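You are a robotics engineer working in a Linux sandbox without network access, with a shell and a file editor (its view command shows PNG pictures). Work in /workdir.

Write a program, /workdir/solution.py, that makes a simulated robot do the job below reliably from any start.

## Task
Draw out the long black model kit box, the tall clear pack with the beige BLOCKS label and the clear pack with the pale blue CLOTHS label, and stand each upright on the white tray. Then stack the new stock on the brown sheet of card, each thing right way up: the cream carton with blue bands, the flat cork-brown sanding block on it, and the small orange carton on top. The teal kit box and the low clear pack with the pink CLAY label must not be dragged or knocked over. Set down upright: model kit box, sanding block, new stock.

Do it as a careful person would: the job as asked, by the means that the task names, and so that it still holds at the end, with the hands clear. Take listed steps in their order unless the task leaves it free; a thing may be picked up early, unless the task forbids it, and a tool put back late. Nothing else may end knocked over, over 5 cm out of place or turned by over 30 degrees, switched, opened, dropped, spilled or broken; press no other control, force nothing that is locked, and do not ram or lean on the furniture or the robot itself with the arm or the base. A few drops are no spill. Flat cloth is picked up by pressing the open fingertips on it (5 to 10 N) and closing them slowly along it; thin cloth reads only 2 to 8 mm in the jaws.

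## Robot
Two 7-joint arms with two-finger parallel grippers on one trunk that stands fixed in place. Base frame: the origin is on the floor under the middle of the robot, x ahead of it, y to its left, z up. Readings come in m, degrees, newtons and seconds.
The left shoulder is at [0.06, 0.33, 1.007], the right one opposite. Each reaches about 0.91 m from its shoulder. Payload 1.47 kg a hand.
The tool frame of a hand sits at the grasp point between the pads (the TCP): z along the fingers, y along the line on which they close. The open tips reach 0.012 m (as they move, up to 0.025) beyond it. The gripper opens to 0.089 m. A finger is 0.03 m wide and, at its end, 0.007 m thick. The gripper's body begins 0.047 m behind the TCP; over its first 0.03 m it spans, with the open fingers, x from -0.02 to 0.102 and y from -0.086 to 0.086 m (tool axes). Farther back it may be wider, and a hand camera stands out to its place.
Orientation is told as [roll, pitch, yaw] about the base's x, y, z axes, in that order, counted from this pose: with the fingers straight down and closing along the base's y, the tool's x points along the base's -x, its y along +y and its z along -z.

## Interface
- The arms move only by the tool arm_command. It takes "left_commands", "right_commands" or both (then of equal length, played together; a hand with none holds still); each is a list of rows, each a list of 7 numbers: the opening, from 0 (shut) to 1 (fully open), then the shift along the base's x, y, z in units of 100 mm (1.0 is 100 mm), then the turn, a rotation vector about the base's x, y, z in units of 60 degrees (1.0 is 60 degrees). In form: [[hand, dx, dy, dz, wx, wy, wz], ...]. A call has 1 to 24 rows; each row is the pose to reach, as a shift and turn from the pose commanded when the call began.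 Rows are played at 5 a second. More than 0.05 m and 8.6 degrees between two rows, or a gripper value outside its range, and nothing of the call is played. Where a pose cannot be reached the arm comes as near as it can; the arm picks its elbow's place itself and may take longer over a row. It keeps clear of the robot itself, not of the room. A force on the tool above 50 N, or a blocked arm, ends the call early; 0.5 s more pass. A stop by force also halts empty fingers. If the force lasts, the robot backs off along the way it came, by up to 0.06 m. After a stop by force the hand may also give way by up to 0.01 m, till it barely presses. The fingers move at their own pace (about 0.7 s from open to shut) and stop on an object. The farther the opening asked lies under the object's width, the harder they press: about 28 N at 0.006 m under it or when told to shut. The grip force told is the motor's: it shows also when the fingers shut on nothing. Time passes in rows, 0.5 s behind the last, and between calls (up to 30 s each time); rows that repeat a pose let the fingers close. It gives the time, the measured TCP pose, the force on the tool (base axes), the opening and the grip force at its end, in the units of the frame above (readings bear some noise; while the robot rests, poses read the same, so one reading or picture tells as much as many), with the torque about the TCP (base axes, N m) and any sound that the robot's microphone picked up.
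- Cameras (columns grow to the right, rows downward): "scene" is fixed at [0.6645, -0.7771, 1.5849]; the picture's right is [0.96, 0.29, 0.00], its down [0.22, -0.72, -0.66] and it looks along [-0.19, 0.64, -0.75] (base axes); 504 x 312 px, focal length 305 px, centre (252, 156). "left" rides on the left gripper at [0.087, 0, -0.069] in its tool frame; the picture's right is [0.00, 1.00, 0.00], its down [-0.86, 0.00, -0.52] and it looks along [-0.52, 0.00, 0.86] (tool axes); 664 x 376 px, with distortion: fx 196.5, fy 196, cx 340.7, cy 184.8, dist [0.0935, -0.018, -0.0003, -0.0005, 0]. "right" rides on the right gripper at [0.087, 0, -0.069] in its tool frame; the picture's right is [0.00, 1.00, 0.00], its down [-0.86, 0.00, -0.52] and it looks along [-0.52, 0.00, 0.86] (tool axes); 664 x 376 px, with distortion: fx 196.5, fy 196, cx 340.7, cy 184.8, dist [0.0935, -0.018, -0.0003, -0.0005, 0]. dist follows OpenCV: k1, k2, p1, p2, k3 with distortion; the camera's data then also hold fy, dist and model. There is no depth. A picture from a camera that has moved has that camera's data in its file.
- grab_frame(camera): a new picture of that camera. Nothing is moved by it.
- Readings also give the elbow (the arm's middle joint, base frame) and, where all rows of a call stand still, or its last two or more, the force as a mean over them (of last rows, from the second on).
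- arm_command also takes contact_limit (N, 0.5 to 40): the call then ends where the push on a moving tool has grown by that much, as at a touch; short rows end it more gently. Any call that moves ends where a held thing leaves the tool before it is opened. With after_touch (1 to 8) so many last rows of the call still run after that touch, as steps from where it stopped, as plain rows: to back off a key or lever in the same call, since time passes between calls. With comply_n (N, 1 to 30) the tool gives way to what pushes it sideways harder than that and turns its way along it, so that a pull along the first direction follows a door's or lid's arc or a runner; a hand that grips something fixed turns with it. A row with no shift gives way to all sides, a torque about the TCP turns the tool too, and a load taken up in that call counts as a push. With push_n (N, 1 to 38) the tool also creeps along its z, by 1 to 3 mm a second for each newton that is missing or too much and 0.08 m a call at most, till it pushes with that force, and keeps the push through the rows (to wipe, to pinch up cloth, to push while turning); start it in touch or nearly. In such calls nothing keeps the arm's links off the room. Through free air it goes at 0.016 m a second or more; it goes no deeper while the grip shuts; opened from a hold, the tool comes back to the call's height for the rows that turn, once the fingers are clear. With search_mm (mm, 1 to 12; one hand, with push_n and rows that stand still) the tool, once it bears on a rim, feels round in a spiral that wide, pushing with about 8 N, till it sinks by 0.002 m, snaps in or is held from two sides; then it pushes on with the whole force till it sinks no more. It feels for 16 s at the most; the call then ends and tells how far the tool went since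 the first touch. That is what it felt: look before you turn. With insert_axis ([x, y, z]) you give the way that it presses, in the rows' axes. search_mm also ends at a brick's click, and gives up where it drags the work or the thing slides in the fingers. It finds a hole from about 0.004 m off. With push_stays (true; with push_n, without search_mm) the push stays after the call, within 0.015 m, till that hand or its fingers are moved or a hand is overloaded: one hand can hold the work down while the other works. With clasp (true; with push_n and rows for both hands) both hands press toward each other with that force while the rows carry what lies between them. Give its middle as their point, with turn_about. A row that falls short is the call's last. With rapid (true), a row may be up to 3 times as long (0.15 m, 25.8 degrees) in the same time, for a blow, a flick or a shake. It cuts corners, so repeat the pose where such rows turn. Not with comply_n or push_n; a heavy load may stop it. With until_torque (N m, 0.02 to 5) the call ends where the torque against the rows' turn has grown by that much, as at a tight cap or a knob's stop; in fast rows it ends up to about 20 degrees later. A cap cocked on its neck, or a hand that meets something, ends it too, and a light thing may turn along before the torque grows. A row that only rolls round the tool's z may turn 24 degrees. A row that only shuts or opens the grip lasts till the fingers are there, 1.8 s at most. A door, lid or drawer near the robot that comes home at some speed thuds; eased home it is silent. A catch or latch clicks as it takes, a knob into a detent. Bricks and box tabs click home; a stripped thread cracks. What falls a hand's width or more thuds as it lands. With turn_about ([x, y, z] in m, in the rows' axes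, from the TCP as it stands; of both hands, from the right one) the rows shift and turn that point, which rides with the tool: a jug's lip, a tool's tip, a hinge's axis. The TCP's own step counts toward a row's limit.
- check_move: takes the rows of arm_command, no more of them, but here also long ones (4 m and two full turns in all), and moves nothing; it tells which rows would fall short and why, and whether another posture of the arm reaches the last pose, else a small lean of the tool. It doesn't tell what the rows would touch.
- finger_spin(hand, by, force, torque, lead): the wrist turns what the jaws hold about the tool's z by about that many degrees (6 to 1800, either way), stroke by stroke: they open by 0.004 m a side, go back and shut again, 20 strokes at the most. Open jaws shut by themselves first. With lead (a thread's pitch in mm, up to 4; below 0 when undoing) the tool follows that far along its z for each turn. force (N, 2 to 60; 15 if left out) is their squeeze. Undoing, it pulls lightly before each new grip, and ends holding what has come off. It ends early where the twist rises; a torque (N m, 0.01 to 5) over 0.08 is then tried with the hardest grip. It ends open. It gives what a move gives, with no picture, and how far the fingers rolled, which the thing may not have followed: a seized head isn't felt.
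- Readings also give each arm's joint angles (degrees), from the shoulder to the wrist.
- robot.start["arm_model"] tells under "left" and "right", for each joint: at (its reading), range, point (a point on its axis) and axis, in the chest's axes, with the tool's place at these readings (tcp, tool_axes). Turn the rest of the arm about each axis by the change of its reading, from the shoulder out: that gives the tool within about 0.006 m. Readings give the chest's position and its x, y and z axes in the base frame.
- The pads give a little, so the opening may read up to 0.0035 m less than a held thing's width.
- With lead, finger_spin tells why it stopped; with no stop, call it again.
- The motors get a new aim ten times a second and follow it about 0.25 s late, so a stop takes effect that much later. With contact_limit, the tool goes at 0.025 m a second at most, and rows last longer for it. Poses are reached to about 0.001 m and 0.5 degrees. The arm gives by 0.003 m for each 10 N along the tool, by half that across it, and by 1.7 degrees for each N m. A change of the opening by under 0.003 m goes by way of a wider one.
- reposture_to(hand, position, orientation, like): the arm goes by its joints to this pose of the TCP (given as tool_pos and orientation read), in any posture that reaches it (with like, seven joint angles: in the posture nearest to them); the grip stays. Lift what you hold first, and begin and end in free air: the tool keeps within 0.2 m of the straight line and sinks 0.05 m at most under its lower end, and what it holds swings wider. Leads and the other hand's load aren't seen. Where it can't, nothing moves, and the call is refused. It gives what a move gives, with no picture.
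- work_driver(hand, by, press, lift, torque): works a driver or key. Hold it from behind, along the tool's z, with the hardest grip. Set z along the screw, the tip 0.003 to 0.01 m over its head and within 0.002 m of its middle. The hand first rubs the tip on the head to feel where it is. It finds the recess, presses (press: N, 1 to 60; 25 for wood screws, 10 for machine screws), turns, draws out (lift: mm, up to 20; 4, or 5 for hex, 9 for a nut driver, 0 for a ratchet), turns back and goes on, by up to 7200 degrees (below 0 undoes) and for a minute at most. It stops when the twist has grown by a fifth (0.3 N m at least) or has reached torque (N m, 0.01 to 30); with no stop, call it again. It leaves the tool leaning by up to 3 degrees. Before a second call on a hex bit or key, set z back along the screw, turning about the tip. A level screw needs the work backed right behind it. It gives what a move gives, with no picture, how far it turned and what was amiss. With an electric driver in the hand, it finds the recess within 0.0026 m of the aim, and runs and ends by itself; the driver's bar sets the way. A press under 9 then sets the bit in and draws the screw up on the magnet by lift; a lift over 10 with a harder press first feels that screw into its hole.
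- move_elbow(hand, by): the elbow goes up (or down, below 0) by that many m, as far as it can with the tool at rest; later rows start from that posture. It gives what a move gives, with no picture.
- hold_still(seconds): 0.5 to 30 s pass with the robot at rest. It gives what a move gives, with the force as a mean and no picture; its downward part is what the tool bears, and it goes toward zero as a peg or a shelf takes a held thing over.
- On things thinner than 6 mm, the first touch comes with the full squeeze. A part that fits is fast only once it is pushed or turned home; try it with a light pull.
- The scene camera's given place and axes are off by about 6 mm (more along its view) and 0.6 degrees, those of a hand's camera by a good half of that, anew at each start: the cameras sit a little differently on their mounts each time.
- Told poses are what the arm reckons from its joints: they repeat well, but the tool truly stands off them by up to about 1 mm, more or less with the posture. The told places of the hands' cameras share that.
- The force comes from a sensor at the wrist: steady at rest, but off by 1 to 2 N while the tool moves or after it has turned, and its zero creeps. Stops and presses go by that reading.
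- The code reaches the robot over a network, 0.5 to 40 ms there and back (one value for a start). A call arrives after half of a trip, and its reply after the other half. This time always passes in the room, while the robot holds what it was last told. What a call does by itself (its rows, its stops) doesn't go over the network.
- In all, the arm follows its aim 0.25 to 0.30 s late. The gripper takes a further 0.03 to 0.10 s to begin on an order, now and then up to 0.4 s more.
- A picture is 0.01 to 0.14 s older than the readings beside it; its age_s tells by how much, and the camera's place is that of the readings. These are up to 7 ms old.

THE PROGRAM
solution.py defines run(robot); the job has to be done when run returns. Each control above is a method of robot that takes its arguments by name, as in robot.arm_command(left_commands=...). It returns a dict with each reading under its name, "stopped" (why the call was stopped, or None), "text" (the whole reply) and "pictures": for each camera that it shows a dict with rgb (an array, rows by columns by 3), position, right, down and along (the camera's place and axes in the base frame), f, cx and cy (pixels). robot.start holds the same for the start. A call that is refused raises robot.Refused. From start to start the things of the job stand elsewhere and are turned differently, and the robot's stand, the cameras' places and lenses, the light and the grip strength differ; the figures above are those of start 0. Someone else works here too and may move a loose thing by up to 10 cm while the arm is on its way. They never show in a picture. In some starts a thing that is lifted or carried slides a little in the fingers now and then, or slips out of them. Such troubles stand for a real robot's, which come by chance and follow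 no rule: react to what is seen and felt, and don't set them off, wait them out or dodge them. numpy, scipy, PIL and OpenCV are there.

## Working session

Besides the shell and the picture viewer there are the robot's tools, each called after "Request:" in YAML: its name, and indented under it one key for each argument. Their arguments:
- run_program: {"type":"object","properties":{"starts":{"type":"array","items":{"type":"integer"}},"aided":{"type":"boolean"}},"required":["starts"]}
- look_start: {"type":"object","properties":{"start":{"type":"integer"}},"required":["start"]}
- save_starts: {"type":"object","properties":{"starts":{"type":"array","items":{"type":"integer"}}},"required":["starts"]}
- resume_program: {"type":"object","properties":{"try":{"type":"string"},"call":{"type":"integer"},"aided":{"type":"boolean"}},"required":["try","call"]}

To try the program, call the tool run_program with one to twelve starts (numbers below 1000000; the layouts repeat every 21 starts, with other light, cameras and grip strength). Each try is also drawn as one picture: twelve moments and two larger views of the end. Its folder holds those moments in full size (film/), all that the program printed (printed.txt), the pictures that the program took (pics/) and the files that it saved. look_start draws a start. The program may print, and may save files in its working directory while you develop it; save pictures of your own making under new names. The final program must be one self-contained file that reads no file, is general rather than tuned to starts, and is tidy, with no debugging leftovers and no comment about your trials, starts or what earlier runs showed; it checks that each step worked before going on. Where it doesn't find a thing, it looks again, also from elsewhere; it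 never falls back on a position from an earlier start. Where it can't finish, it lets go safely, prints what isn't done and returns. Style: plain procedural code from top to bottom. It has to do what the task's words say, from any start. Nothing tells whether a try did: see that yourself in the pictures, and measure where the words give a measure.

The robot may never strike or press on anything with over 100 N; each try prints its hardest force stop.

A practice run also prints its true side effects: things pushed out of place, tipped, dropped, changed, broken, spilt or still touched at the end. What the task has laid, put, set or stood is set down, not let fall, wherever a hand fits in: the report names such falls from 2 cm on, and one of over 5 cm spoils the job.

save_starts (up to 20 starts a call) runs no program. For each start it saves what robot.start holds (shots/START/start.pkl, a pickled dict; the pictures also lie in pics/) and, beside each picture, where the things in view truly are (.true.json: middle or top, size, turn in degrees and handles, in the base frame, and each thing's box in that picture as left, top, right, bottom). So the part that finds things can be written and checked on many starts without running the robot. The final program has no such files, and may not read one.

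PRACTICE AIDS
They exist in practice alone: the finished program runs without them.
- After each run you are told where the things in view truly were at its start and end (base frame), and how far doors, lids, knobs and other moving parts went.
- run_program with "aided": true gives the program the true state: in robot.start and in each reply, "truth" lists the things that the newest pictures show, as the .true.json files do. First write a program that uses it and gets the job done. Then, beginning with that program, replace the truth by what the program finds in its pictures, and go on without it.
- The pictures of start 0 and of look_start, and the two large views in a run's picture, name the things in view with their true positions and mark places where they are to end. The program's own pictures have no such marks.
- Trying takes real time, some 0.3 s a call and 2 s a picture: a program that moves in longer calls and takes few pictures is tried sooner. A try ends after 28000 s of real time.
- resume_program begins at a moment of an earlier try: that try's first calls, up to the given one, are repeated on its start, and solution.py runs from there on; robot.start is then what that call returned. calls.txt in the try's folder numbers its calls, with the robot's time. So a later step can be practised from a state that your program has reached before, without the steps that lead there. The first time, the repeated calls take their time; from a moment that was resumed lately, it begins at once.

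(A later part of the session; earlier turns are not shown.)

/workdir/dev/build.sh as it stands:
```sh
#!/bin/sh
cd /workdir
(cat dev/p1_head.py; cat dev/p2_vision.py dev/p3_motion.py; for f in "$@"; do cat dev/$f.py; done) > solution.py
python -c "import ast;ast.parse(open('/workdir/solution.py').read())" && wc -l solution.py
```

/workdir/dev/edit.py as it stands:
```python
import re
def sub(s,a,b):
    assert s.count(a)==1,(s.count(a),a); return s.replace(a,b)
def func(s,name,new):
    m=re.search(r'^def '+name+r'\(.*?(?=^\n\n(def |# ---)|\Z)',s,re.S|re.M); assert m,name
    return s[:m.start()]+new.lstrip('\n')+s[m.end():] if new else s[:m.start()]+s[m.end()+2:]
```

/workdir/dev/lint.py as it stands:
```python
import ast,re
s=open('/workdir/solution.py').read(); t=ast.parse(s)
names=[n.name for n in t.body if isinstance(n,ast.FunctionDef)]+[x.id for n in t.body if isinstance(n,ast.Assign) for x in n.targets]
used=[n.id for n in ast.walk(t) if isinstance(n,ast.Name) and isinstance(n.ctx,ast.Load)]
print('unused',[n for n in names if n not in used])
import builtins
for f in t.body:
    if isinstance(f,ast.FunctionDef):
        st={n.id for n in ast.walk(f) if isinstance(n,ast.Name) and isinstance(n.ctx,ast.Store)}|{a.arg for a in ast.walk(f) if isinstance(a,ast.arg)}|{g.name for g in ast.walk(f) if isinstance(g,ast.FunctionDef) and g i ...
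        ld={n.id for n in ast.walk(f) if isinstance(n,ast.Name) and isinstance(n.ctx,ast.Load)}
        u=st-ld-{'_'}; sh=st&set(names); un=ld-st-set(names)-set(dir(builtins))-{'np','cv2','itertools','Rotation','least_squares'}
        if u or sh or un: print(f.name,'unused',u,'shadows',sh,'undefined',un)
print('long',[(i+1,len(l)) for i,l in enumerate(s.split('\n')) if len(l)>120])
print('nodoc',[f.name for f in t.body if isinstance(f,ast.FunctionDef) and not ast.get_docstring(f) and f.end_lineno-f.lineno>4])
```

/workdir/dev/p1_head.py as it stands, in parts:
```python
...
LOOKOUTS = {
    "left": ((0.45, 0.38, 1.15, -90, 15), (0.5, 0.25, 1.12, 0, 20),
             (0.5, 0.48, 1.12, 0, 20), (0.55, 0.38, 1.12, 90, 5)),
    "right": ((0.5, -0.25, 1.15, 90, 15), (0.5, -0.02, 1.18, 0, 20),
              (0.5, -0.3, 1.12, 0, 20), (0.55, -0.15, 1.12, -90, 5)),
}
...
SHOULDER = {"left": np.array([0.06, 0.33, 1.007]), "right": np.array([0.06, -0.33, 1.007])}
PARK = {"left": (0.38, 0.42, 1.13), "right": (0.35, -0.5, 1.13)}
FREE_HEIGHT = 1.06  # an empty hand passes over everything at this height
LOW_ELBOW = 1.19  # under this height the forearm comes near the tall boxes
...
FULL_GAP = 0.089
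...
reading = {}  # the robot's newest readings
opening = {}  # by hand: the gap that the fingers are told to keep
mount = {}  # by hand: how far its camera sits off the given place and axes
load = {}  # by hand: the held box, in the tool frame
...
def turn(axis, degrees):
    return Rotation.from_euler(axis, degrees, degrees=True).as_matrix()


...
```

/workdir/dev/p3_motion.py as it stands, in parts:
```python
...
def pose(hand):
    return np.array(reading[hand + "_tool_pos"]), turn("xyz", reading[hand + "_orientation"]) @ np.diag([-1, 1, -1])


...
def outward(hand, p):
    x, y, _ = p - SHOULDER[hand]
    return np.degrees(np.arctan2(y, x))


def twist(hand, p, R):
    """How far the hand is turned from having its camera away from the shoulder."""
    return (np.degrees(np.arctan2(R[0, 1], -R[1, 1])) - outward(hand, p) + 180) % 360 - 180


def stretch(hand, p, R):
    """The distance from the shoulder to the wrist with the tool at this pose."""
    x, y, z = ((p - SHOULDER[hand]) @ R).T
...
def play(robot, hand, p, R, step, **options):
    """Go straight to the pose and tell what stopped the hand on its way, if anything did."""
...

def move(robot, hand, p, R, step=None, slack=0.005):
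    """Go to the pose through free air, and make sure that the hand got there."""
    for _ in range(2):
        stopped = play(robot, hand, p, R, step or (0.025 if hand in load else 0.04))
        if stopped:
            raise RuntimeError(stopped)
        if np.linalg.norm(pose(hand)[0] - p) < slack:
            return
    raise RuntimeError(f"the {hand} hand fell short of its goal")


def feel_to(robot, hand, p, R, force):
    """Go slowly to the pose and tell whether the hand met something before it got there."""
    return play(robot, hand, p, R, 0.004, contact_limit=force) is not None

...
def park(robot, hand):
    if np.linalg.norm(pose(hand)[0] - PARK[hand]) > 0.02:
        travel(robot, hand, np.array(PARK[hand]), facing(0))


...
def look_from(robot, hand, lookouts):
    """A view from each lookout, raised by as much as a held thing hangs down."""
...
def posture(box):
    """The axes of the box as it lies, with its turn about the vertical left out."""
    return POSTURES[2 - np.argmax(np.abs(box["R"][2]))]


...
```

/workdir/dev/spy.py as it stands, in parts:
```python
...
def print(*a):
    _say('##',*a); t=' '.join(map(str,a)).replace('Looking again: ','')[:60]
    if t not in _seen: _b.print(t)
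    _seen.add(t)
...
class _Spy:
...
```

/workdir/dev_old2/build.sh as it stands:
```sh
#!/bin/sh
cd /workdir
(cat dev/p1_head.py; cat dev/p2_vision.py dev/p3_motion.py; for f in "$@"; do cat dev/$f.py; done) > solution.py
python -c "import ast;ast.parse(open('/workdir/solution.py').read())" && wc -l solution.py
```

```bash
cd /workdir && head -4 runs/030_start266/printed.txt | cut -c1-330; python - <<'E'
import pickle,glob,numpy as np
exec(''.join(open(f'/workdir/dev/{n}.py').read() for n in('p1_head','p2_vision','p3_motion')))
for i,f in enumerate(sorted(glob.glob('shots/*/start.pkl'),key=lambda f:int(f.split('/')[1]))):
    s=pickle.load(open(f,'rb')); reading.update(s)
    if i==0:
        m=s['arm_model']['left']; print(m.keys() if isinstance(m,dict) else type(m)); print(str(m)[:900]); print([k for k in s])
    print(f.split('/')[1],*[(np.round(pose(h)[0],2).tolist(),round(twist(h,*pose(h))),round(s[h+'_joint angles'][6])) for h in SHOULDER])
E
```

```text
left [0.4118, 0.3401, 1.0781] [0.0, 0.0, 0.0] [83.8, -56.9, -49.9, 118.6, -40.9, 102.2, -139.6]
right [0.3791, -0.098, 1.0712] [0.0, 0.0, 0.0] [53.5, -17.1, -14.9, 116.7, -4.4, 79.8, -139.9]
1 arm_ l [0.4216, 0.3495, 1.0961] [-0.1, 3.6, -67.8] [138, -95, -26, 105, -69, 156, -175] 1.0309 ('left hand out of reach, approached as far as the arm can', "row 11 (row 11: the arm would meet the robot's body; short by 0.003 m and 8.0 degrees)") ("left joints allow a turn about the tool's z of", '[0.0, -360.0]')
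2 arm_ l [0.4214, 0.3497, 1.0963] [0.0, 3.6, -67.7] [138, -94, -26, 105, -69, 156, -175] 1.031 ('left hand out of reach, approached as far as the arm can', "row 1 (row 1: the arm would meet the robot's body; short by 0.002 m and 7.0 degrees)") ("left joints allow a turn about the tool's z of", '[0.0, -360.0]')
dict_keys(['at', 'range', 'point', 'axis', 'slides', 'tcp', 'tool_axes'])
{'at': [59.23, -22.91, -21.08, 120.62, -8.14, 80.98, -139.07], 'range': [[-175.0, 175.0], [-116.0, 118.0], [-175.0, 175.0], [-3.0, 181.0], [-175.0, 175.0], [-95.0, 178.0], [-175.0, 175.0]], 'point': [[0.06, 0.33, 0.0], [0.06, 0.33, 0.0], [0.0016, 0.428, 0.2699], [0.041, 0.3989, 0.289], [0.3127, 0.1776, 0.3111], [0.3127, 0.1776, 0.3111], [0.3701, 0.1277, 0.2141]], 'axis': [[0.0, 0.0, -1.0], [0.8592, 0.5116, 0.0], [0.1992, -0.3345, -0.9211], [0.6322, 0.7621, -0.14], [-0.7458, 0.6475, 0.1565], [0.6555, 0.7552, -0.0002], [0.0, 0.0003, 1.0]], 'slides': [False, False, False, False, False, False, False], 'tcp': [0.3701, 0.1277, 0.0643], 'tool_axes': [[-1.0, 0.0006, 0.0], [0.0006, 1.0, -0.0003], [0.0, -0.0003, -1.0]]}
['stopped', 'text', 't', 'left_tool_pos', 'left_orientation', 'left_ft_force', 'left_ft_torque', 'left_finger_gap', 'left_finger_force', 'left_joint angles', 'left_elbow', 'right_tool_pos', 'right_orientation', 'right_ft_force', 'right_ft_torque', 'right_finger_gap', 'right_finger_force', 'right_joint angles', 'right_elbow', 'chest position', 'chest axes', 'pictures', 'arm_model']
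0 ([0.37, 0.13, 1.07], -147, -139) ([0.36, -0.16, 1.12], 150, -138)
1 ([0.36, 0.16, 1.11], -150, -141) ([0.37, -0.12, 1.08], 146, -140)
2 ([0.36, 0.15, 1.12], -150, -139) ([0.35, -0.17, 1.12], 151, -138)
3 ([0.35, 0.17, 1.11], -151, -138) ([0.45, -0.11, 1.05], 150, -150)
4 ([0.38, 0.26, 1.14], -168, -134) ([0.38, -0.11, 1.1], 145, -140)
5 ([0.4, 0.23, 1.06], -164, -157) ([0.36, -0.15, 1.14], 149, -138)
6 ([0.34, 0.19, 1.13], -154, -138) ([0.38, -0.09, 1.09], 143, -141)
7 ([0.37, 0.13, 1.08], -147, -141) ([0.4, -0.23, 1.04], 164, -138)
8 ([0.42, 0.18, 1.06], -158, -154) ([0.35, -0.17, 1.14], 151, -138)
9 ([0.44, 0.15, 1.07], -155, -148) ([0.42, -0.2, 1.07], 160, -139)
10 ([0.35, 0.17, 1.1], -152, -142) ([0.36, -0.15, 1.09], 149, -140)
11 ([0.43, 0.17, 1.04], -157, -140) ([0.35, -0.17, 1.13], 152, -138)
12 ([0.39, 0.26, 1.05], -167, -134) ([0.38, -0.08, 1.1], 142, -141)
13 ([0.35, 0.18, 1.12], -152, -139) ([0.42, -0.19, 1.06], 159, -139)
14 ([0.33, 0.2, 1.13], -155, -136) ([0.39, -0.05, 1.11], 140, -141)
15 ([0.42, 0.2, 1.07], -160, -136) ([0.38, -0.11, 1.12], 145, -140)
16 ([0.51, 0.32, 1.04], -179, -157) ([0.45, -0.11, 1.05], 151, -150)
17 ([0.42, 0.19, 1.07], -159, -140) ([0.38, -0.11, 1.09], 145, -141)
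18 ([0.42, 0.19, 1.08], -159, -155) ([0.36, -0.15, 1.14], 150, -138)
19 ([0.4, 0.24, 1.06], -165, -135) ([0.38, -0.08, 1.13], 142, -142)
20 ([0.36, 0.16, 1.09], -150, -135) ([0.37, -0.11, 1.14], 146, -141)
21 ([0.36, 0.16, 1.12], -150, -140) ([0.37, -0.12, 1.08], 146, -140)
22 ([0.34, 0.19, 1.12], -154, -138) ([0.43, -0.16, 1.04], 156, -140)
23 ([0.42, 0.2, 1.07], -160, -155) ([0.36, -0.14, 1.09], 148, -139)
24 ([0.4, 0.23, 1.09], -163, -135) ([0.38, -0.08, 1.07], 143, -141)
25 ([0.39, 0.25, 1.07], -167, -134) ([0.37, -0.12, 1.11], 147, -140)
26 ([0.43, 0.27, 1.05], -171, -150) ([0.42, -0.19, 1.05], 158, -139)
27 ([0.4, 0.31, 1.13], -176, -141) ([0.45, -0.11, 1.04], 150, -150)
28 ([0.43, 0.16, 1.05], -156, -141) ([0.41, -0.21, 1.07], 161, -139)
29 ([0.44, 0.15, 1.04], -155, -148) ([0.35, -0.17, 1.1], 151, -138)
30 ([0.42, 0.19, 1.04], -159, -154) ([0.36, -0.15, 1.12], 149, -139)
31 ([0.45, 0.28, 1.05], -173, -152) ([0.37, -0.14, 1.14], 148, -139)
32 ([0.44, 0.16, 1.05], -155, -153) ([0.37, -0.14, 1.08], 148, -139)
33 ([0.36, 0.16, 1.1], -150, -139) ([0.45, -0.13, 1.04], 152, -150)
34 ([0.41, 0.22, 1.08], -162, -156) ([0.41, -0.22, 1.06], 162, -139)
35 ([0.38, 0.27, 1.07], -169, -152) ([0.46, -0.05, 1.04], 145, -145)
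36 ([0.34, 0.2, 1.12], -154, -139) ([0.45, -0.12, 1.05], 151, -150)
37 ([0.35, 0.18, 1.11], -153, -138) ([0.38, -0.11, 1.14], 145, -140)
38 ([0.39, 0.25, 1.11], -166, -134) ([0.37, -0.13, 1.11], 147, -140)
39 ([0.34, 0.19, 1.14], -153, -138) ([0.37, -0.14, 1.14], 148, -140)
```

```bash
cd /workdir && python - <<'E'
exec(open('dev/edit.py').read())
s=open('dev/p3_motion.py').read()
s=func(s,'twist','''
def twist(hand, p, R):
    """How far the hand is turned from having its camera away from the shoulder. Only toward the
    robot's middle can that be more than half a turn."""
    least = -210 if hand == "left" else -150
    return (np.degrees(np.arctan2(R[0, 1], -R[1, 1])) - outward(hand, p) - least) % 360 + least
''')
s=func(s,'move','''
def move(robot, hand, p, R, step=None, slack=0.005):
    """Go to the pose through free air, and make sure that the hand got there. An empty arm that
    gets stuck above the things is brought back to its usual posture."""
    for _ in range(2):
        stopped = play(robot, hand, p, R, step or (0.025 if hand in load else 0.04))
        if stopped:
            raise RuntimeError(stopped)
        if np.linalg.norm(pose(hand)[0] - p) < slack:
            return
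    if hand not in load and pose(hand)[0][2] > FREE_HEIGHT - 0.005:
        reading.update(robot.reposture_to(hand=hand, position=PARK[hand], orientation=[0, 0, 180], like=USUAL_JOINTS))
    raise RuntimeError(f"the {hand} hand fell short of its goal")
''')
open('dev/p3_motion.py','w').write(s)
s=open('dev/p1_head.py').read()
s=sub(s,'''PARK = {"left": (0.38, 0.42, 1.13), "right": (0.35, -0.5, 1.13)}
''','''PARK = {"left": [0.38, 0.42, 1.13], "right": [0.35, -0.5, 1.13]}
USUAL_JOINTS = [0, -25, 0, 115, 0, 90, 0]  # elbow up and wrist unwound
''')
open('dev/p1_head.py','w').write(s)
E
cat > dev/x_stuck.py <<'E'

def twist(hand, p, R):
    return (np.degrees(np.arctan2(R[0, 1], -R[1, 1])) - outward(hand, p) + 180) % 360 - 180
E
dev/build.sh spy x_stuck
```

```text
1444 solution.py
```

Request:
run_program:
  starts: [266]
  aided: true

```text
start 266: the program ran to its end; ended at 328 s after 181 calls; force stops 0; side effects: none; picture: runs/031_start266/film.png
truly, at the start (base frame, m): model kit box middle [0.57, 0.072, 0.892], turned -90.0 degrees; drying tray middle [0.61, -0.261, 0.806], turned 0.0 degrees; sanding block pack middle [0.555, 0.004, 0.859], turned -90.0 degrees; cloth pack middle [0.565, -0.056, 0.844], turned -90.0 degrees; putty box middle [0.525, 0.511, 0.838], turned -11.0 degrees; cardboard sheet middle [0.6, 0.05, 0.802], turned 0.0 degrees; sanding block middle [0.67, 0.256, 0.815], turned -5.0 degrees; sanding sponge pack middle [0.664, 0.627, 0.822], turned -113.0 degrees; model kit box middle [0.63, 0.155, 0.894], turned -90.0 degrees; clay pack middle [0.57, -0.115, 0.823], turned 0.0 degrees
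truly, at the end (base frame, m): model kit box middle [0.61, -0.324, 0.892], turned -90.0 degrees; drying tray middle [0.61, -0.261, 0.806], turned 0.0 degrees; sanding block pack middle [0.678, -0.192, 0.859], turned -90.0 degrees; cloth pack middle [0.54, -0.19, 0.844], turned -90.0 degrees; putty box middle [0.565, 0.01, 0.842], turned 0.0 degrees; cardboard sheet middle [0.6, 0.05, 0.802], turned 0.0 degrees; sanding block middle [0.564, 0.009, 0.895], turned 0.0 degrees; sanding sponge pack middle [0.564, 0.01, 0.932], turned -90.0 degrees; model kit box middle [0.63, 0.155, 0.894], turned -90.0 degrees; clay pack middle [0.57, -0.115, 0.823], turned 0.0 degrees; support raft middle [0.5, -0.5, 0.812], turned -90.0 degrees; printed hull middle [0.6, -0.55, 0.815], turned -90.0 degrees
truly, parts that move: kitchen scale tare button slides from 0 (shut) to 2 (open) mm: -0 at the start, -0 to -0 on the way, -0 at the end; curing chamber door turns from 0 (shut) to 115 (open) degrees: 0 at the start, 0 to 0 on the way, 0 at the end
the left hand fell short of its goal
The job is done.
EV cork~28mm@slide_clear cork | calls 181 real 615
```

```bash
cd /workdir && dev/build.sh && python dev/lint.py; mkdir -p dev_old6 && cp dev/p*.py solution.py dev_old6/
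```

```text
1362 solution.py
unused ['run']
work unused set() shadows set() undefined {'trouble'}
run unused set() shadows set() undefined {'trouble'}
long []
nodoc ['look']
```

Request:
run_program:
  starts: [266,300,301,302,303,304,305,306,307,308,309,310]
  aided: false

```text
start 266: the program ran to its end; ended at 316 s after 168 calls; force stops 0; side effects: none; picture: runs/032_start266/film.png
truly, at the start (base frame, m): model kit box middle [0.57, 0.072, 0.892], turned -90.0 degrees; drying tray middle [0.61, -0.261, 0.806], turned 0.0 degrees; sanding block pack middle [0.555, 0.004, 0.859], turned -90.0 degrees; cloth pack middle [0.565, -0.056, 0.844], turned -90.0 degrees; putty box middle [0.525, 0.511, 0.838], turned -11.0 degrees; cardboard sheet middle [0.6, 0.05, 0.802], turned 0.0 degrees; sanding block middle [0.67, 0.256, 0.815], turned -5.0 degrees; sanding sponge pack middle [0.664, 0.627, 0.822], turned -113.0 degrees; model kit box middle [0.63, 0.155, 0.894], turned -90.0 degrees; clay pack middle [0.57, -0.115, 0.823], turned 0.0 degrees
truly, at the end (base frame, m): model kit box middle [0.609, -0.323, 0.892], turned -89.0 degrees; drying tray middle [0.61, -0.261, 0.806], turned 0.0 degrees; sanding block pack middle [0.677, -0.192, 0.859], turned -90.0 degrees; cloth pack middle [0.539, -0.19, 0.844], turned -90.0 degrees; putty box middle [0.565, 0.01, 0.842], turned 0.0 degrees; cardboard sheet middle [0.6, 0.05, 0.802], turned 0.0 degrees; sanding block middle [0.565, 0.01, 0.895], turned 0.0 degrees; sanding sponge pack middle [0.564, 0.01, 0.932], turned -90.0 degrees; model kit box middle [0.63, 0.155, 0.894], turned -90.0 degrees; clay pack middle [0.57, -0.115, 0.823], turned 0.0 degrees; support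 raft middle [0.5, -0.5, 0.812], turned -90.0 degrees; printed hull middle [0.6, -0.55, 0.815], turned -90.0 degrees
truly, parts that move: kitchen scale tare button slides from 0 (shut) to 2 (open) mm: -0 at the start, -0 to -0 on the way, -0 at the end; curing chamber door turns from 0 (shut) to 115 (open) degrees: 0 at the start, 0 to 0 on the way, 0 at the end
The job is done.

start 300: the program ran to its end; ended at 323 s after 175 calls; force stops 0; side effects: none; picture: runs/032_start300/film.png
truly, at the start (base frame, m): model kit box middle [0.52, 0.072, 0.892], turned -90.0 degrees; drying tray middle [0.56, -0.261, 0.806], turned 0.0 degrees; sanding block pack middle [0.505, 0.004, 0.859], turned -90.0 degrees; cloth pack middle [0.515, -0.056, 0.844], turned -90.0 degrees; putty box middle [0.617, 0.262, 0.838], turned 169.0 degrees; cardboard sheet middle [0.55, 0.05, 0.802], turned 0.0 degrees; sanding block middle [0.617, 0.432, 0.815], turned 35.0 degrees; sanding sponge pack middle [0.578, 0.572, 0.822], turned -98.0 degrees; model kit box middle [0.58, 0.155, 0.894], turned -90.0 degrees; clay pack middle [0.52, -0.115, 0.823], turned 0.0 degrees; printed cockpit middle [0.72, 0.52, 0.812], turned -90.0 degrees; printed turret middle [0.77, 0.34, 0.817], turned -70.0 degrees; steel parts tray middle [0.77, 0.3, 0.81], turned -88.0 degrees; printed cockpit middle [0.77, 0.26, 0.814], turned -70.0 degrees; printed collar middle [0.72, 0.61, 0.813], turned -50.0 degrees; support raft middle [0.81, 0.45, 0.808], turned -25.0 degrees
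truly, at the end (base frame, m): model kit box middle [0.56, -0.323, 0.892], turned -90.0 degrees; drying tray middle [0.56, -0.261, 0.806], turned 0.0 degrees; sanding block pack middle [0.63, -0.19, 0.859], turned -90.0 degrees; cloth pack middle [0.49, -0.188, 0.844], turned -90.0 degrees; putty box middle [0.518, 0.012, 0.842], turned 180.0 degrees; cardboard sheet middle [0.55, 0.05, 0.802], turned 0.0 degrees; sanding block middle [0.517, 0.011, 0.895], turned 0.0 degrees; sanding sponge pack middle [0.517, 0.011, 0.932], turned -90.0 degrees; model kit box middle [0.58, 0.155, 0.894], turned -90.0 degrees; clay pack middle [0.52, -0.115, 0.823], turned 0.0 degrees; support raft middle [0.45, -0.5, 0.812], turned -90.0 degrees; printed hull middle [0.55, -0.55, 0.815], turned -90.0 degrees
truly, parts that move: curing chamber door turns from 0 (shut) to 115 (open) degrees: 0 at the start, 0 to 0 on the way, 0 at the end
Looking again: the left hand fell short of its goal
The job is done.

start 301: the program ran to its end; ended at 295 s after 158 calls; force stops 0; side effects: none; picture: runs/032_start301/film.png
truly, at the start (base frame, m): model kit box middle [0.57, -0.028, 0.892], turned -90.0 degrees; drying tray middle [0.61, -0.361, 0.806], turned 0.0 degrees; sanding block pack middle [0.692, -0.155, 0.859], turned -134.0 degrees; cloth pack middle [0.565, -0.156, 0.844], turned -90.0 degrees; putty box middle [0.48, 0.214, 0.838], turned 87.0 degrees; cardboard sheet middle [0.6, -0.05, 0.802], turned 0.0 degrees; sanding block middle [0.618, 0.207, 0.815], turned 167.0 degrees; sanding sponge pack middle [0.564, 0.465, 0.822], turned 70.0 degrees; model kit box middle [0.63, 0.055, 0.894], turned -90.0 degrees; clay pack middle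 [0.57, -0.216, 0.823], turned 0.0 degrees
truly, at the end (base frame, m): model kit box middle [0.608, -0.426, 0.892], turned -90.0 degrees; drying tray middle [0.61, -0.361, 0.806], turned 0.0 degrees; sanding block pack middle [0.679, -0.291, 0.859], turned -90.0 degrees; cloth pack middle [0.538, -0.29, 0.844], turned -90.0 degrees; putty box middle [0.555, -0.089, 0.842], turned 0.0 degrees; cardboard sheet middle [0.6, -0.05, 0.802], turned 0.0 degrees; sanding block middle [0.556, -0.09, 0.895], turned -180.0 degrees; sanding sponge pack middle [0.555, -0.089, 0.932], turned 90.0 degrees; model kit box middle [0.63, 0.055, 0.894], turned -90.0 degrees; clay pack middle [0.57, -0.216, 0.823], turned 0.0 degrees; support raft middle [0.5, -0.6, 0.812], turned -90.0 degrees
truly, parts that move: curing chamber door turns from 0 (shut) to 115 (open) degrees: 0 at the start, 0 to 0 on the way, 0 at the end; kitchen scale tare button slides from 0 (shut) to 2 (open) mm: -0 at the start, -0 to -0 on the way, -0 at the end
The job is done.

start 302: the program ran to its end; ended at 306 s after 166 calls; force stops 0; side effects: none; picture: runs/032_start302/film.png
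truly, at the start (base frame, m): model kit box middle [0.47, -0.028, 0.892], turned -90.0 degrees; drying tray middle [0.51, -0.361, 0.806], turned 0.0 degrees; sanding block pack middle [0.455, -0.096, 0.859], turned -90.0 degrees; cloth pack middle [0.465, -0.156, 0.844], turned -90.0 degrees; putty box middle [0.377, 0.21, 0.838], turned -95.0 degrees; cardboard sheet middle [0.5, -0.05, 0.802], turned 0.0 degrees; sanding block middle [0.554, 0.189, 0.815], turned -10.0 degrees; sanding sponge pack middle [0.432, 0.406, 0.822], turned 25.0 degrees; model kit box middle [0.53, 0.055, 0.894], turned -90.0 degrees; clay pack middle [0.47, -0.215, 0.823], turned 0.0 degrees; cockpit print middle [0.74, -0.08, 0.918], turned -90.0 degrees; printed turret middle [0.72, 0.24, 0.817], turned -70.0 degrees; loaded build plate middle [0.74, -0.05, 0.856], turned -90.0 degrees; printed cockpit middle [0.72, 0.16, 0.814], turned -70.0 degrees; turret print middle [0.74, -0.018, 0.921], turned -90.0 degrees; steel parts tray middle [0.72, 0.2, 0.81], turned -88.0 degrees
truly, at the end (base frame, m): model kit box middle [0.511, -0.425, 0.892], turned -90.0 degrees; drying tray middle [0.51, -0.361, 0.806], turned 0.0 degrees; sanding block pack middle [0.581, -0.29, 0.859], turned -90.0 degrees; cloth pack middle [0.44, -0.291, 0.844], turned -90.0 degrees; putty box middle [0.467, -0.091, 0.842], turned 180.0 degrees; cardboard sheet middle [0.5, -0.05, 0.802], turned 0.0 degrees; sanding block middle [0.464, -0.091, 0.895], turned 0.0 degrees; sanding sponge pack middle [0.463, -0.091, 0.932], turned 90.0 degrees; model kit box middle [0.53, 0.055, 0.894], turned -90.0 degrees; clay pack middle [0.47, -0.215, 0.823], turned 0.0 degrees; support raft middle [0.4, -0.6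, 0.812], turned -90.0 degrees; printed hull middle [0.5, -0.65, 0.815], turned -90.0 degrees; printed cockpit middle [0.67, 0.42, 0.812], turned -90.0 degrees; printed collar middle [0.67, 0.51, 0.813], turned -50.0 degrees
truly, parts that move: curing chamber door turns from 0 (shut) to 115 (open) degrees: 0 at the start, 0 to 0 on the way, 0 at the end
Looking again: the fingers met something on their way round the cream carton
The job is done.

start 303: the program ran to its end; ended at 285 s after 156 calls; force stops 0; side effects: none; picture: runs/032_start303/film.png
truly, at the start (base frame, m): model kit box middle [0.52, -0.028, 0.892], turned -90.0 degrees; drying tray middle [0.56, -0.361, 0.806], turned 0.0 degrees; sanding block pack middle [0.505, -0.096, 0.859], turned -90.0 degrees; cloth pack middle [0.515, -0.156, 0.844], turned -90.0 degrees; putty box middle [0.461, 0.197, 0.838], turned -40.0 degrees; cardboard sheet middle [0.55, -0.05, 0.802], turned 0.0 degrees; sanding block middle [0.628, 0.191, 0.815], turned 98.0 degrees; sanding sponge pack middle [0.514, 0.403, 0.822], turned 124.0 degrees; model kit box middle [0.58, 0.055, 0.894], turned -90.0 degrees; clay pack middle [0.52, -0.215, 0.823], turned 0.0 degrees; printed cockpit middle [0.77, 0.16, 0.814], turned -70.0 degrees; turret print middle [0.79, -0.018, 0.921], turned -90.0 degrees; steel parts tray middle [0.77, 0.2, 0.81], turned -88.0 degrees; printed turret middle [0.77, 0.24, 0.817], turned -70.0 degrees; loaded build plate middle [0.79, -0.05, 0.856], turned -90.0 degrees; cockpit print middle [0.79, -0.08, 0.918], turned -90.0 degrees
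truly, at the end (base frame, m): model kit box middle [0.559, -0.425, 0.892], turned -90.0 degrees; drying tray middle [0.561, -0.361, 0.806], turned 0.0 degrees; sanding block pack middle [0.629, -0.292, 0.859], turned -90.0 degrees; cloth pack middle [0.489, -0.29, 0.844], turned -90.0 degrees; putty box middle [0.516, -0.089, 0.842], turned 0.0 degrees; cardboard sheet middle [0.55, -0.05, 0.802], turned 0.0 degrees; sanding block middle [0.517, -0.089, 0.895], turned 0.0 degrees; sanding sponge pack middle [0.516, -0.089, 0.932], turned 90.0 degrees; model kit box middle [0.58, 0.055, 0.894], turned -90.0 degrees; clay pack middle [0.52, -0.215, 0.823], turned 0.0 degrees; support raft middle [0.45, -0.6, 0.812], turned -90.0 degrees; printed hull middle [0.55, -0.65, 0.815], turned -90.0 degrees
truly, parts that move: curing chamber door turns from 0 (shut) to 115 (open) degrees: 0 at the start, 0 to 0 on the way, 0 at the end
The job is done.

start 304: the program ran to its end; ended at 464 s after 251 calls; force stops 0; side effects: none; picture: runs/032_start304/film.png
truly, at the start (base frame, m): model kit box middle [0.47, 0.022, 0.892], turned -90.0 degrees; drying tray middle [0.51, -0.311, 0.806], turned 0.0 degrees; sanding block pack middle [0.455, -0.046, 0.859], turned -90.0 degrees; cloth pack middle [0.465, -0.106, 0.844], turned -90.0 degrees; putty box middle [0.437, 0.28, 0.838], turned -58.0 degrees; cardboard sheet middle [0.5, 0.0, 0.802], turned 0.0 degrees; sanding block middle [0.558, 0.241, 0.815], turned -84.0 degrees; sanding sponge pack middle [0.463, 0.434, 0.822], turned -33.0 degrees; model kit box middle [0.53, 0.105, 0.894], turned -90.0 degrees; clay pack middle [0.47, -0.165, 0.823], turned 0.0 degrees; cockpit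 print middle [0.74, -0.03, 0.918], turned -90.0 degrees; loaded build plate middle [0.74, 0.0, 0.856], turned -90.0 degrees; turret print middle [0.74, 0.032, 0.921], turned -90.0 degrees
truly, at the end (base frame, m): model kit box middle [0.51, -0.374, 0.892], turned -89.0 degrees; drying tray middle [0.51, -0.311, 0.806], turned 0.0 degrees; sanding block pack middle [0.58, -0.239, 0.859], turned -89.0 degrees; cloth pack middle [0.441, -0.239, 0.844], turned -90.0 degrees; putty box middle [0.462, -0.039, 0.842], turned 0.0 degrees; cardboard sheet middle [0.5, 0.0, 0.802], turned 0.0 degrees; sanding block middle [0.608, 0.25, 0.815], turned -82.0 degrees; sanding sponge pack middle [0.463, 0.434, 0.822], turned -33.0 degrees; model kit box middle [0.53, 0.105, 0.894], turned -90.0 degrees; clay pack middle [0.47, -0.165, 0.823], turned 0.0 degrees; support raft middle [0.4, -0.55, 0.812], turned -90.0 degrees; printed hull middle [0.5, -0.6, 0.815], turned -90.0 degrees; printed cockpit middle [0.67, 0.47, 0.812], turned -90.0 degrees; masking tape middle [0.64, -0.575, 0.809], turned -90.0 degrees
truly, parts that move: curing chamber door turns from 0 (shut) to 115 (open) degrees: 0 at the start, 0 to 0 on the way, 0 at the end
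Looking again: the sanding block is not where it was
Looking again: the fingers met something on their way round the sanding block
Looking again: the fingers met something on their way round the sanding block
Looking again: the fingers met something on their way round the sanding block
Looking again: the fingers met something on their way round the sanding block
Looking again: the fingers met something on their way round the sanding block
Looking again: the fingers met something on their way round the sanding block
Looking again: the fingers met something on their way round the sanding block
Looking again: the fingers met something on their way round the sanding block
Looking again: the fingers met something on their way round the sanding block
Looking again: the fingers met something on their way round the sanding block
Looking again: the fingers met something on their way round the sanding block
Not done: the sanding block on the cream carton; the orange carton on the sanding block

start 305: the program ran to its end; ended at 305 s after 165 calls; force stops 0; side effects: none; picture: runs/032_start305/film.png
truly, at the start (base frame, m): model kit box middle [0.57, -0.028, 0.892], turned -90.0 degrees; drying tray middle [0.61, -0.361, 0.806], turned 0.0 degrees; sanding block pack middle [0.555, -0.096, 0.859], turned -90.0 degrees; cloth pack middle [0.565, -0.156, 0.844], turned -90.0 degrees; putty box middle [0.537, 0.184, 0.838], turned 11.0 degrees; cardboard sheet middle [0.6, -0.05, 0.802], turned 0.0 degrees; sanding block middle [0.684, 0.274, 0.815], turned 67.0 degrees; sanding sponge pack middle [0.59, 0.469, 0.822], turned 121.0 degrees; model kit box middle [0.63, 0.055, 0.894], turned -90.0 degrees; clay pack middle [0.57, -0.215,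 0.823], turned 0.0 degrees
truly, at the end (base frame, m): model kit box middle [0.609, -0.425, 0.892], turned -89.0 degrees; drying tray middle [0.61, -0.361, 0.806], turned 0.0 degrees; sanding block pack middle [0.68, -0.29, 0.859], turned -90.0 degrees; cloth pack middle [0.54, -0.289, 0.844], turned -90.0 degrees; putty box middle [0.563, -0.091, 0.842], turned 0.0 degrees; cardboard sheet middle [0.6, -0.05, 0.802], turned 0.0 degrees; sanding block middle [0.564, -0.091, 0.895], turned 0.0 degrees; sanding sponge pack middle [0.565, -0.091, 0.932], turned 90.0 degrees; model kit box middle [0.63, 0.055, 0.894], turned -90.0 degrees; clay pack middle [0.57, -0.215, 0.823], turned 0.0 degrees; support raft middle [0.5, -0.6, 0.812], turned -90.0 degrees; printed hull middle [0.6, -0.65, 0.815], turned -90.0 degrees
truly, parts that move: curing chamber door turns from 0 (shut) to 115 (open) degrees: 0 at the start, 0 to 0 on the way, 0 at the end
Looking again: the sanding block is not where it was
The job is done.

start 306: the program ran to its end; ended at 286 s after 153 calls; force stops 0; side effects: none; picture: runs/032_start306/film.png
truly, at the start (base frame, m): model kit box middle [0.52, 0.022, 0.892], turned -90.0 degrees; drying tray middle [0.56, -0.311, 0.806], turned 0.0 degrees; sanding block pack middle [0.505, -0.046, 0.859], turned -90.0 degrees; cloth pack middle [0.515, -0.106, 0.844], turned -90.0 degrees; putty box middle [0.492, 0.284, 0.838], turned 175.0 degrees; cardboard sheet middle [0.55, 0.0, 0.802], turned 0.0 degrees; sanding block middle [0.624, 0.375, 0.815], turned 125.0 degrees; sanding sponge pack middle [0.504, 0.447, 0.822], turned 38.0 degrees; model kit box middle [0.58, 0.105, 0.894], turned -90.0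 degrees; clay pack middle [0.52, -0.165, 0.823], turned 0.0 degrees; printed cockpit middle [0.77, 0.21, 0.814], turned -70.0 degrees; printed turret middle [0.77, 0.29, 0.817], turned -70.0 degrees; steel parts tray middle [0.77, 0.25, 0.81], turned -88.0 degrees
truly, at the end (base frame, m): model kit box middle [0.559, -0.374, 0.892], turned -90.0 degrees; drying tray middle [0.56, -0.311, 0.806], turned 0.0 degrees; sanding block pack middle [0.63, -0.241, 0.859], turned -90.0 degrees; cloth pack middle [0.49, -0.24, 0.844], turned -90.0 degrees; putty box middle [0.514, -0.039, 0.842], turned 180.0 degrees; cardboard sheet middle [0.55, 0.0, 0.802], turned 0.0 degrees; sanding block middle [0.514, -0.039, 0.895], turned 180.0 degrees; sanding sponge pack middle [0.514, -0.039, 0.932], turned 90.0 degrees; model kit box middle [0.58, 0.105, 0.894], turned -90.0 degrees; clay pack middle [0.52, -0.165, 0.823], turned 0.0 degrees; support raft middle [0.45, -0.55, 0.812], turned -90.0 degrees; printed hull middle [0.55, -0.6, 0.815], turned -90.0 degrees
truly, parts that move: curing chamber door turns from 0 (shut) to 115 (open) degrees: 0 at the start, 0 to 0 on the way, 0 at the end; kitchen scale tare button slides from 0 (shut) to 2 (open) mm: -0 at the start, -0 to -0 on the way, -0 at the end
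The job is done.

start 307: the program ran to its end; ended at 318 s after 172 calls; force stops 0; side effects: none; picture: runs/032_start307/film.png
truly, at the start (base frame, m): model kit box middle [0.47, -0.028, 0.892], turned -90.0 degrees; drying tray middle [0.51, -0.361, 0.806], turned 0.0 degrees; sanding block pack middle [0.455, -0.096, 0.859], turned -90.0 degrees; cloth pack middle [0.465, -0.156, 0.844], turned -90.0 degrees; putty box middle [0.399, 0.196, 0.838], turned -102.0 degrees; cardboard sheet middle [0.5, -0.05, 0.802], turned 0.0 degrees; sanding block middle [0.57, 0.283, 0.815], turned 3.0 degrees; sanding sponge pack middle [0.42, 0.499, 0.822], turned -136.0 degrees; model kit box middle [0.53, 0.055, 0.894], turned -90.0 degrees; clay pack middle [0.47, -0.215, 0.823], turned 0.0 degrees; cockpit print middle [0.74, -0.08, 0.918], turned -90.0 degrees; turret print middle [0.74, -0.018, 0.921], turned -90.0 degrees; loaded build plate middle [0.74, -0.05, 0.856], turned -90.0 degrees
truly, at the end (base frame, m): model kit box middle [0.51, -0.424, 0.892], turned -90.0 degrees; drying tray middle [0.51, -0.361, 0.806], turned 0.0 degrees; sanding block pack middle [0.58, -0.291, 0.859], turned -90.0 degrees; cloth pack middle [0.44, -0.29, 0.844], turned -90.0 degrees; putty box middle [0.464, -0.091, 0.842], turned -180.0 degrees; cardboard sheet middle [0.5, -0.05, 0.802], turned 0.0 degrees; sanding block middle [0.463, -0.09, 0.895], turned 0.0 degrees; sanding sponge pack middle [0.462, -0.091, 0.932], turned -90.0 degrees; model kit box middle [0.53, 0.055, 0.894], turned -90.0 degrees; clay pack middle [0.47, -0.215, 0.823], turned 0.0 degrees; support raft middle [0.4, -0.6, 0.812], turned -90.0 degrees; printed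 hull middle [0.5, -0.65, 0.815], turned -90.0 degrees; printed cockpit middle [0.67, 0.42, 0.812], turned -90.0 degrees; printed collar middle [0.67, 0.51, 0.813], turned -50.0 degrees
truly, parts that move: curing chamber door turns from 0 (shut) to 115 (open) degrees: 0 at the start, 0 to 0 on the way, 0 at the end
Looking again: the sanding block slipped out of the fingers
The job is done.

start 308: the program ran to its end; ended at 313 s after 171 calls; force stops 0; side effects: none; picture: runs/032_start308/film.png
truly, at the start (base frame, m): model kit box middle [0.57, 0.072, 0.892], turned -90.0 degrees; drying tray middle [0.61, -0.261, 0.806], turned 0.0 degrees; sanding block pack middle [0.555, 0.004, 0.859], turned -90.0 degrees; cloth pack middle [0.565, -0.056, 0.844], turned -90.0 degrees; putty box middle [0.525, 0.511, 0.838], turned -11.0 degrees; cardboard sheet middle [0.6, 0.05, 0.802], turned 0.0 degrees; sanding block middle [0.67, 0.256, 0.815], turned -5.0 degrees; sanding sponge pack middle [0.664, 0.627, 0.822], turned -113.0 degrees; model kit box middle [0.63, 0.155, 0.894], turned -90.0 degrees; clay pack middle [0.57, -0.115, 0.823], turned 0.0 degrees
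truly, at the end (base frame, m): model kit box middle [0.611, -0.325, 0.892], turned -90.0 degrees; drying tray middle [0.61, -0.261, 0.806], turned 0.0 degrees; sanding block pack middle [0.678, -0.19, 0.859], turned -90.0 degrees; cloth pack middle [0.54, -0.19, 0.844], turned -90.0 degrees; putty box middle [0.563, 0.011, 0.842], turned 0.0 degrees; cardboard sheet middle [0.6, 0.05, 0.802], turned 0.0 degrees; sanding block middle [0.564, 0.011, 0.895], turned -1.0 degrees; sanding sponge pack middle [0.563, 0.012, 0.932], turned -91.0 degrees; model kit box middle [0.63, 0.155, 0.894], turned -90.0 degrees; clay pack middle [0.57, -0.115, 0.823], turned 0.0 degrees; support raft middle [0.5, -0.5, 0.812], turned -90.0 degrees; printed hull middle [0.6, -0.55, 0.815], turned -90.0 degrees
truly, parts that move: curing chamber door turns from 0 (shut) to 115 (open) degrees: 0 at the start, 0 to 0 on the way, 0 at the end
The job is done.

start 309: the program ran to its end; ended at 312 s after 167 calls; force stops 0; side effects: none; picture: runs/032_start309/film.png
truly, at the start (base frame, m): model kit box middle [0.47, 0.022, 0.892], turned -90.0 degrees; drying tray middle [0.51, -0.311, 0.806], turned 0.0 degrees; sanding block pack middle [0.455, -0.046, 0.859], turned -90.0 degrees; cloth pack middle [0.465, -0.106, 0.844], turned -90.0 degrees; putty box middle [0.465, 0.392, 0.838], turned -172.0 degrees; cardboard sheet middle [0.5, 0.0, 0.802], turned 0.0 degrees; sanding block middle [0.563, 0.213, 0.815], turned -165.0 degrees; sanding sponge pack middle [0.443, 0.484, 0.822], turned 103.0 degrees; model kit box middle [0.53, 0.105, 0.894], turned -90.0 degrees; clay pack middle [0.47, -0.165, 0.823], turned 0.0 degrees; cockpit print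 middle [0.74, -0.03, 0.918], turned -90.0 degrees; loaded build plate middle [0.74, 0.0, 0.856], turned -90.0 degrees; turret print middle [0.74, 0.032, 0.921], turned -90.0 degrees
truly, at the end (base frame, m): model kit box middle [0.51, -0.374, 0.892], turned -90.0 degrees; drying tray middle [0.51, -0.311, 0.806], turned 0.0 degrees; sanding block pack middle [0.58, -0.239, 0.859], turned -90.0 degrees; cloth pack middle [0.44, -0.239, 0.844], turned -90.0 degrees; putty box middle [0.467, -0.037, 0.842], turned 180.0 degrees; cardboard sheet middle [0.5, 0.0, 0.802], turned 0.0 degrees; sanding block middle [0.467, -0.036, 0.895], turned 180.0 degrees; sanding sponge pack middle [0.466, -0.036, 0.932], turned 90.0 degrees; model kit box middle [0.53, 0.105, 0.894], turned -90.0 degrees; clay pack middle [0.47, -0.165, 0.823], turned 0.0 degrees; support raft middle [0.4, -0.55, 0.812], turned -90.0 degrees; printed hull middle [0.5, -0.6, 0.815], turned -90.0 degrees; printed cockpit middle [0.67, 0.47, 0.812], turned -90.0 degrees; masking tape middle [0.64, -0.575, 0.809], turned -90.0 degrees
truly, parts that move: curing chamber door turns from 0 (shut) to 115 (open) degrees: 0 at the start, 0 to 0 on the way, 0 at the end
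The job is done.

start 310: the program ran to its end; ended at 294 s after 155 calls; force stops 0; side effects: none; picture: runs/032_start310/film.png
truly, at the start (base frame, m): model kit box middle [0.52, 0.022, 0.892], turned -90.0 degrees; drying tray middle [0.56, -0.311, 0.806], turned 0.0 degrees; sanding block pack middle [0.653, -0.095, 0.859], turned -11.0 degrees; cloth pack middle [0.472, -0.073, 0.844], turned -79.0 degrees; putty box middle [0.448, 0.354, 0.838], turned -147.0 degrees; cardboard sheet middle [0.55, 0.0, 0.802], turned 0.0 degrees; sanding block middle [0.617, 0.311, 0.815], turned -122.0 degrees; sanding sponge pack middle [0.431, 0.545, 0.822], turned 30.0 degrees; model kit box middle [0.58, 0.105, 0.894], turned -90.0 degrees; clay pack middle [0.52, -0.166, 0.823], turned 0.0 degrees; cockpit print middle [0.79, -0.03, 0.918], turned -90.0 degrees; loaded build plate middle [0.79, 0.0, 0.856], turned -90.0 degrees; turret print middle [0.79, 0.032, 0.921], turned -90.0 degrees
truly, at the end (base frame, m): model kit box middle [0.558, -0.374, 0.892], turned -90.0 degrees; drying tray middle [0.56, -0.311, 0.806], turned 0.0 degrees; sanding block pack middle [0.628, -0.242, 0.859], turned -89.0 degrees; cloth pack middle [0.487, -0.26, 0.844], turned 0.0 degrees; putty box middle [0.515, -0.039, 0.842], turned 179.0 degrees; cardboard sheet middle [0.55, 0.0, 0.802], turned 0.0 degrees; sanding block middle [0.515, -0.04, 0.895], turned 179.0 degrees; sanding sponge pack middle [0.513, -0.04, 0.932], turned 90.0 degrees; model kit box middle [0.58, 0.105, 0.894], turned -90.0 degrees; clay pack middle [0.52, -0.166, 0.823], turned 0.0 degrees; support raft middle [0.45, -0.55, 0.812], turned -90.0 degrees; printed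 hull middle [0.55, -0.6, 0.815], turned -90.0 degrees
truly, parts that move: curing chamber door turns from 0 (shut) to 115 (open) degrees: 0 at the start, 0 to 0 on the way, 0 at the end; kitchen scale tare button slides from 0 (shut) to 2 (open) mm: -0 at the start, -0 to -0 on the way, -0 at the end
The job is done.
```

```bash
cd /workdir && python - <<'E'
import glob,cv2,numpy as np
fs=sorted(glob.glob('runs/032_start304/pics/*left.png'))[-4:]
print(fs)
ims=[cv2.imread(f) for f in fs]
cv2.imwrite('v/304.png',np.concatenate([np.concatenate(ims[:2],1),np.concatenate(ims[2:],1)],0))
E
cat > dev/x_joints.py <<'E'

_old=_Spy.__getattr__
def _ga(s,m):
    f=_old(s,m)
    def g(**k):
        r=f(**k)
        if m!='grab_frame':
            h=k.get('hand') or ('left' if 'left_commands' in k else 'right')
            _b.print(s.n,m[:4],np.round(r[h+'_tool_pos'],2).tolist(),round(r[h+'_orientation'][2]),np.round(r[h+'_joint angles']).astype(int).tolist(),round(r[h+'_elbow'][2],2),*[str(v)[:60] for a,v in r.items() if 'out of reach' in a])
        return r
    return g
_Spy.__getattr__=_ga
def _run(robot):
    reading.update(robot.start)
    for hand in SHOULDER:
        opening[hand], mount[hand] = FULL_GAP, np.zeros(6)
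        _b.print(hand,reading[hand+'_tool_pos'],reading[hand+'_joint angles'])
    try: look_from(robot,'left',LOOKOUTS['left']); park(robot,'left')
    except RuntimeError as e: _b.print(e)
E
dev/build.sh spy x_joints
```

```text
['runs/032_start304/pics/277_left.png', 'runs/032_start304/pics/283_left.png', 'runs/032_start304/pics/285_left.png', 'runs/032_start304/pics/287_left.png']
1460 solution.py
```

View /workdir/v/304.png

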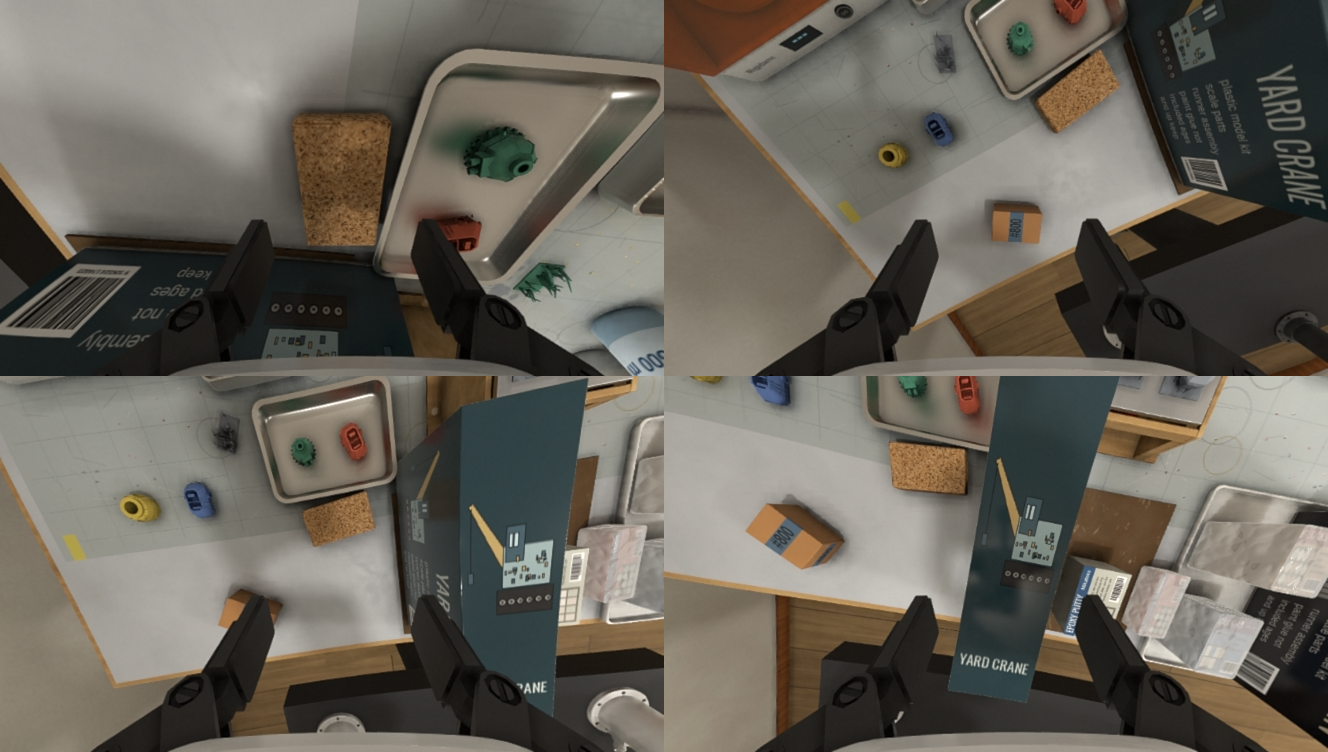

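Request:
run_program:
  starts: [300]
  aided: true

```text
start 300: the program ran to its end; ended at 11 s after 7 calls; force stops 0; side effects: none; picture: runs/033_start300/film.png
truly, at the start (base frame, m): model kit box middle [0.52, 0.072, 0.892], turned -90.0 degrees; drying tray middle [0.56, -0.261, 0.806], turned 0.0 degrees; sanding block pack middle [0.505, 0.004, 0.859], turned -90.0 degrees; cloth pack middle [0.515, -0.056, 0.844], turned -90.0 degrees; putty box middle [0.617, 0.262, 0.838], turned 169.0 degrees; cardboard sheet middle [0.55, 0.05, 0.802], turned 0.0 degrees; sanding block middle [0.617, 0.432, 0.815], turned 35.0 degrees; sanding sponge pack middle [0.578, 0.572, 0.822], turned -98.0 degrees; model kit box middle [0.58, 0.155, 0.894], turned -90.0 degrees; clay pack middle [0.52, -0.115, 0.823], turned 0.0 degrees; printed cockpit middle [0.72, 0.52, 0.812], turned -90.0 degrees; printed turret middle [0.77, 0.34, 0.817], turned -70.0 degrees; steel parts tray middle [0.77, 0.3, 0.81], turned -88.0 degrees; printed cockpit middle [0.77, 0.26, 0.814], turned -70.0 degrees; printed collar middle [0.72, 0.61, 0.813], turned -50.0 degrees; support raft middle [0.81, 0.45, 0.808], turned -25.0 degrees
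truly, at the end (base frame, m): model kit box middle [0.52, 0.072, 0.892], turned -90.0 degrees; drying tray middle [0.56, -0.261, 0.806], turned 0.0 degrees; sanding block pack middle [0.505, 0.004, 0.859], turned -90.0 degrees; cloth pack middle [0.515, -0.056, 0.844], turned -90.0 degrees; putty box middle [0.617, 0.262, 0.838], turned 169.0 degrees; cardboard sheet middle [0.55, 0.05, 0.802], turned 0.0 degrees; sanding block middle [0.617, 0.432, 0.815], turned 35.0 degrees; sanding sponge pack middle [0.578, 0.572, 0.822], turned -98.0 degrees; model kit box middle [0.58, 0.155, 0.894], turned -90.0 degrees; clay pack middle [0.52, -0.115, 0.823], turned 0.0 degrees
left [0.4793, 0.3827, 1.0427] [-54.0, -15.2, 41.5, 116.0, 10.3, 75.7, 163.9]
right [0.3769, -0.1069, 1.0928] [56.7, -18.5, -17.8, 114.0, -5.6, 83.6, -139.6]
1 arm_ [0.48, 0.38, 1.06] 0 [-54, -15, 41, 113, 10, 78, 164] 1.3
2 arm_ [0.46, 0.38, 1.13] 66 [-148, -82, 35, 89, 75, 155, 175] 1.09 row 12 (row 12: the arm would meet the robot's body; short b
3 move [0.46, 0.38, 1.13] 66 [-148, -82, 35, 89, 75, 155, 175] 1.09 row 1
5 arm_ [0.46, 0.38, 1.13] 66 [-148, -82, 35, 89, 75, 155, 175] 1.09 row 1 (row 1: the arm would meet the robot's body; short by 
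6 arm_ [0.46, 0.38, 1.13] 66 [-148, -82, 35, 89, 75, 155, 175] 1.09 row 1 (row 1: the arm would meet the robot's body; short by 
7 repo [0.38, 0.42, 1.13] -180 [-4, -27, -8, 115, -4, 91, -11] 1.29
the left hand fell short of its goal
EV | calls 7 real 18
```

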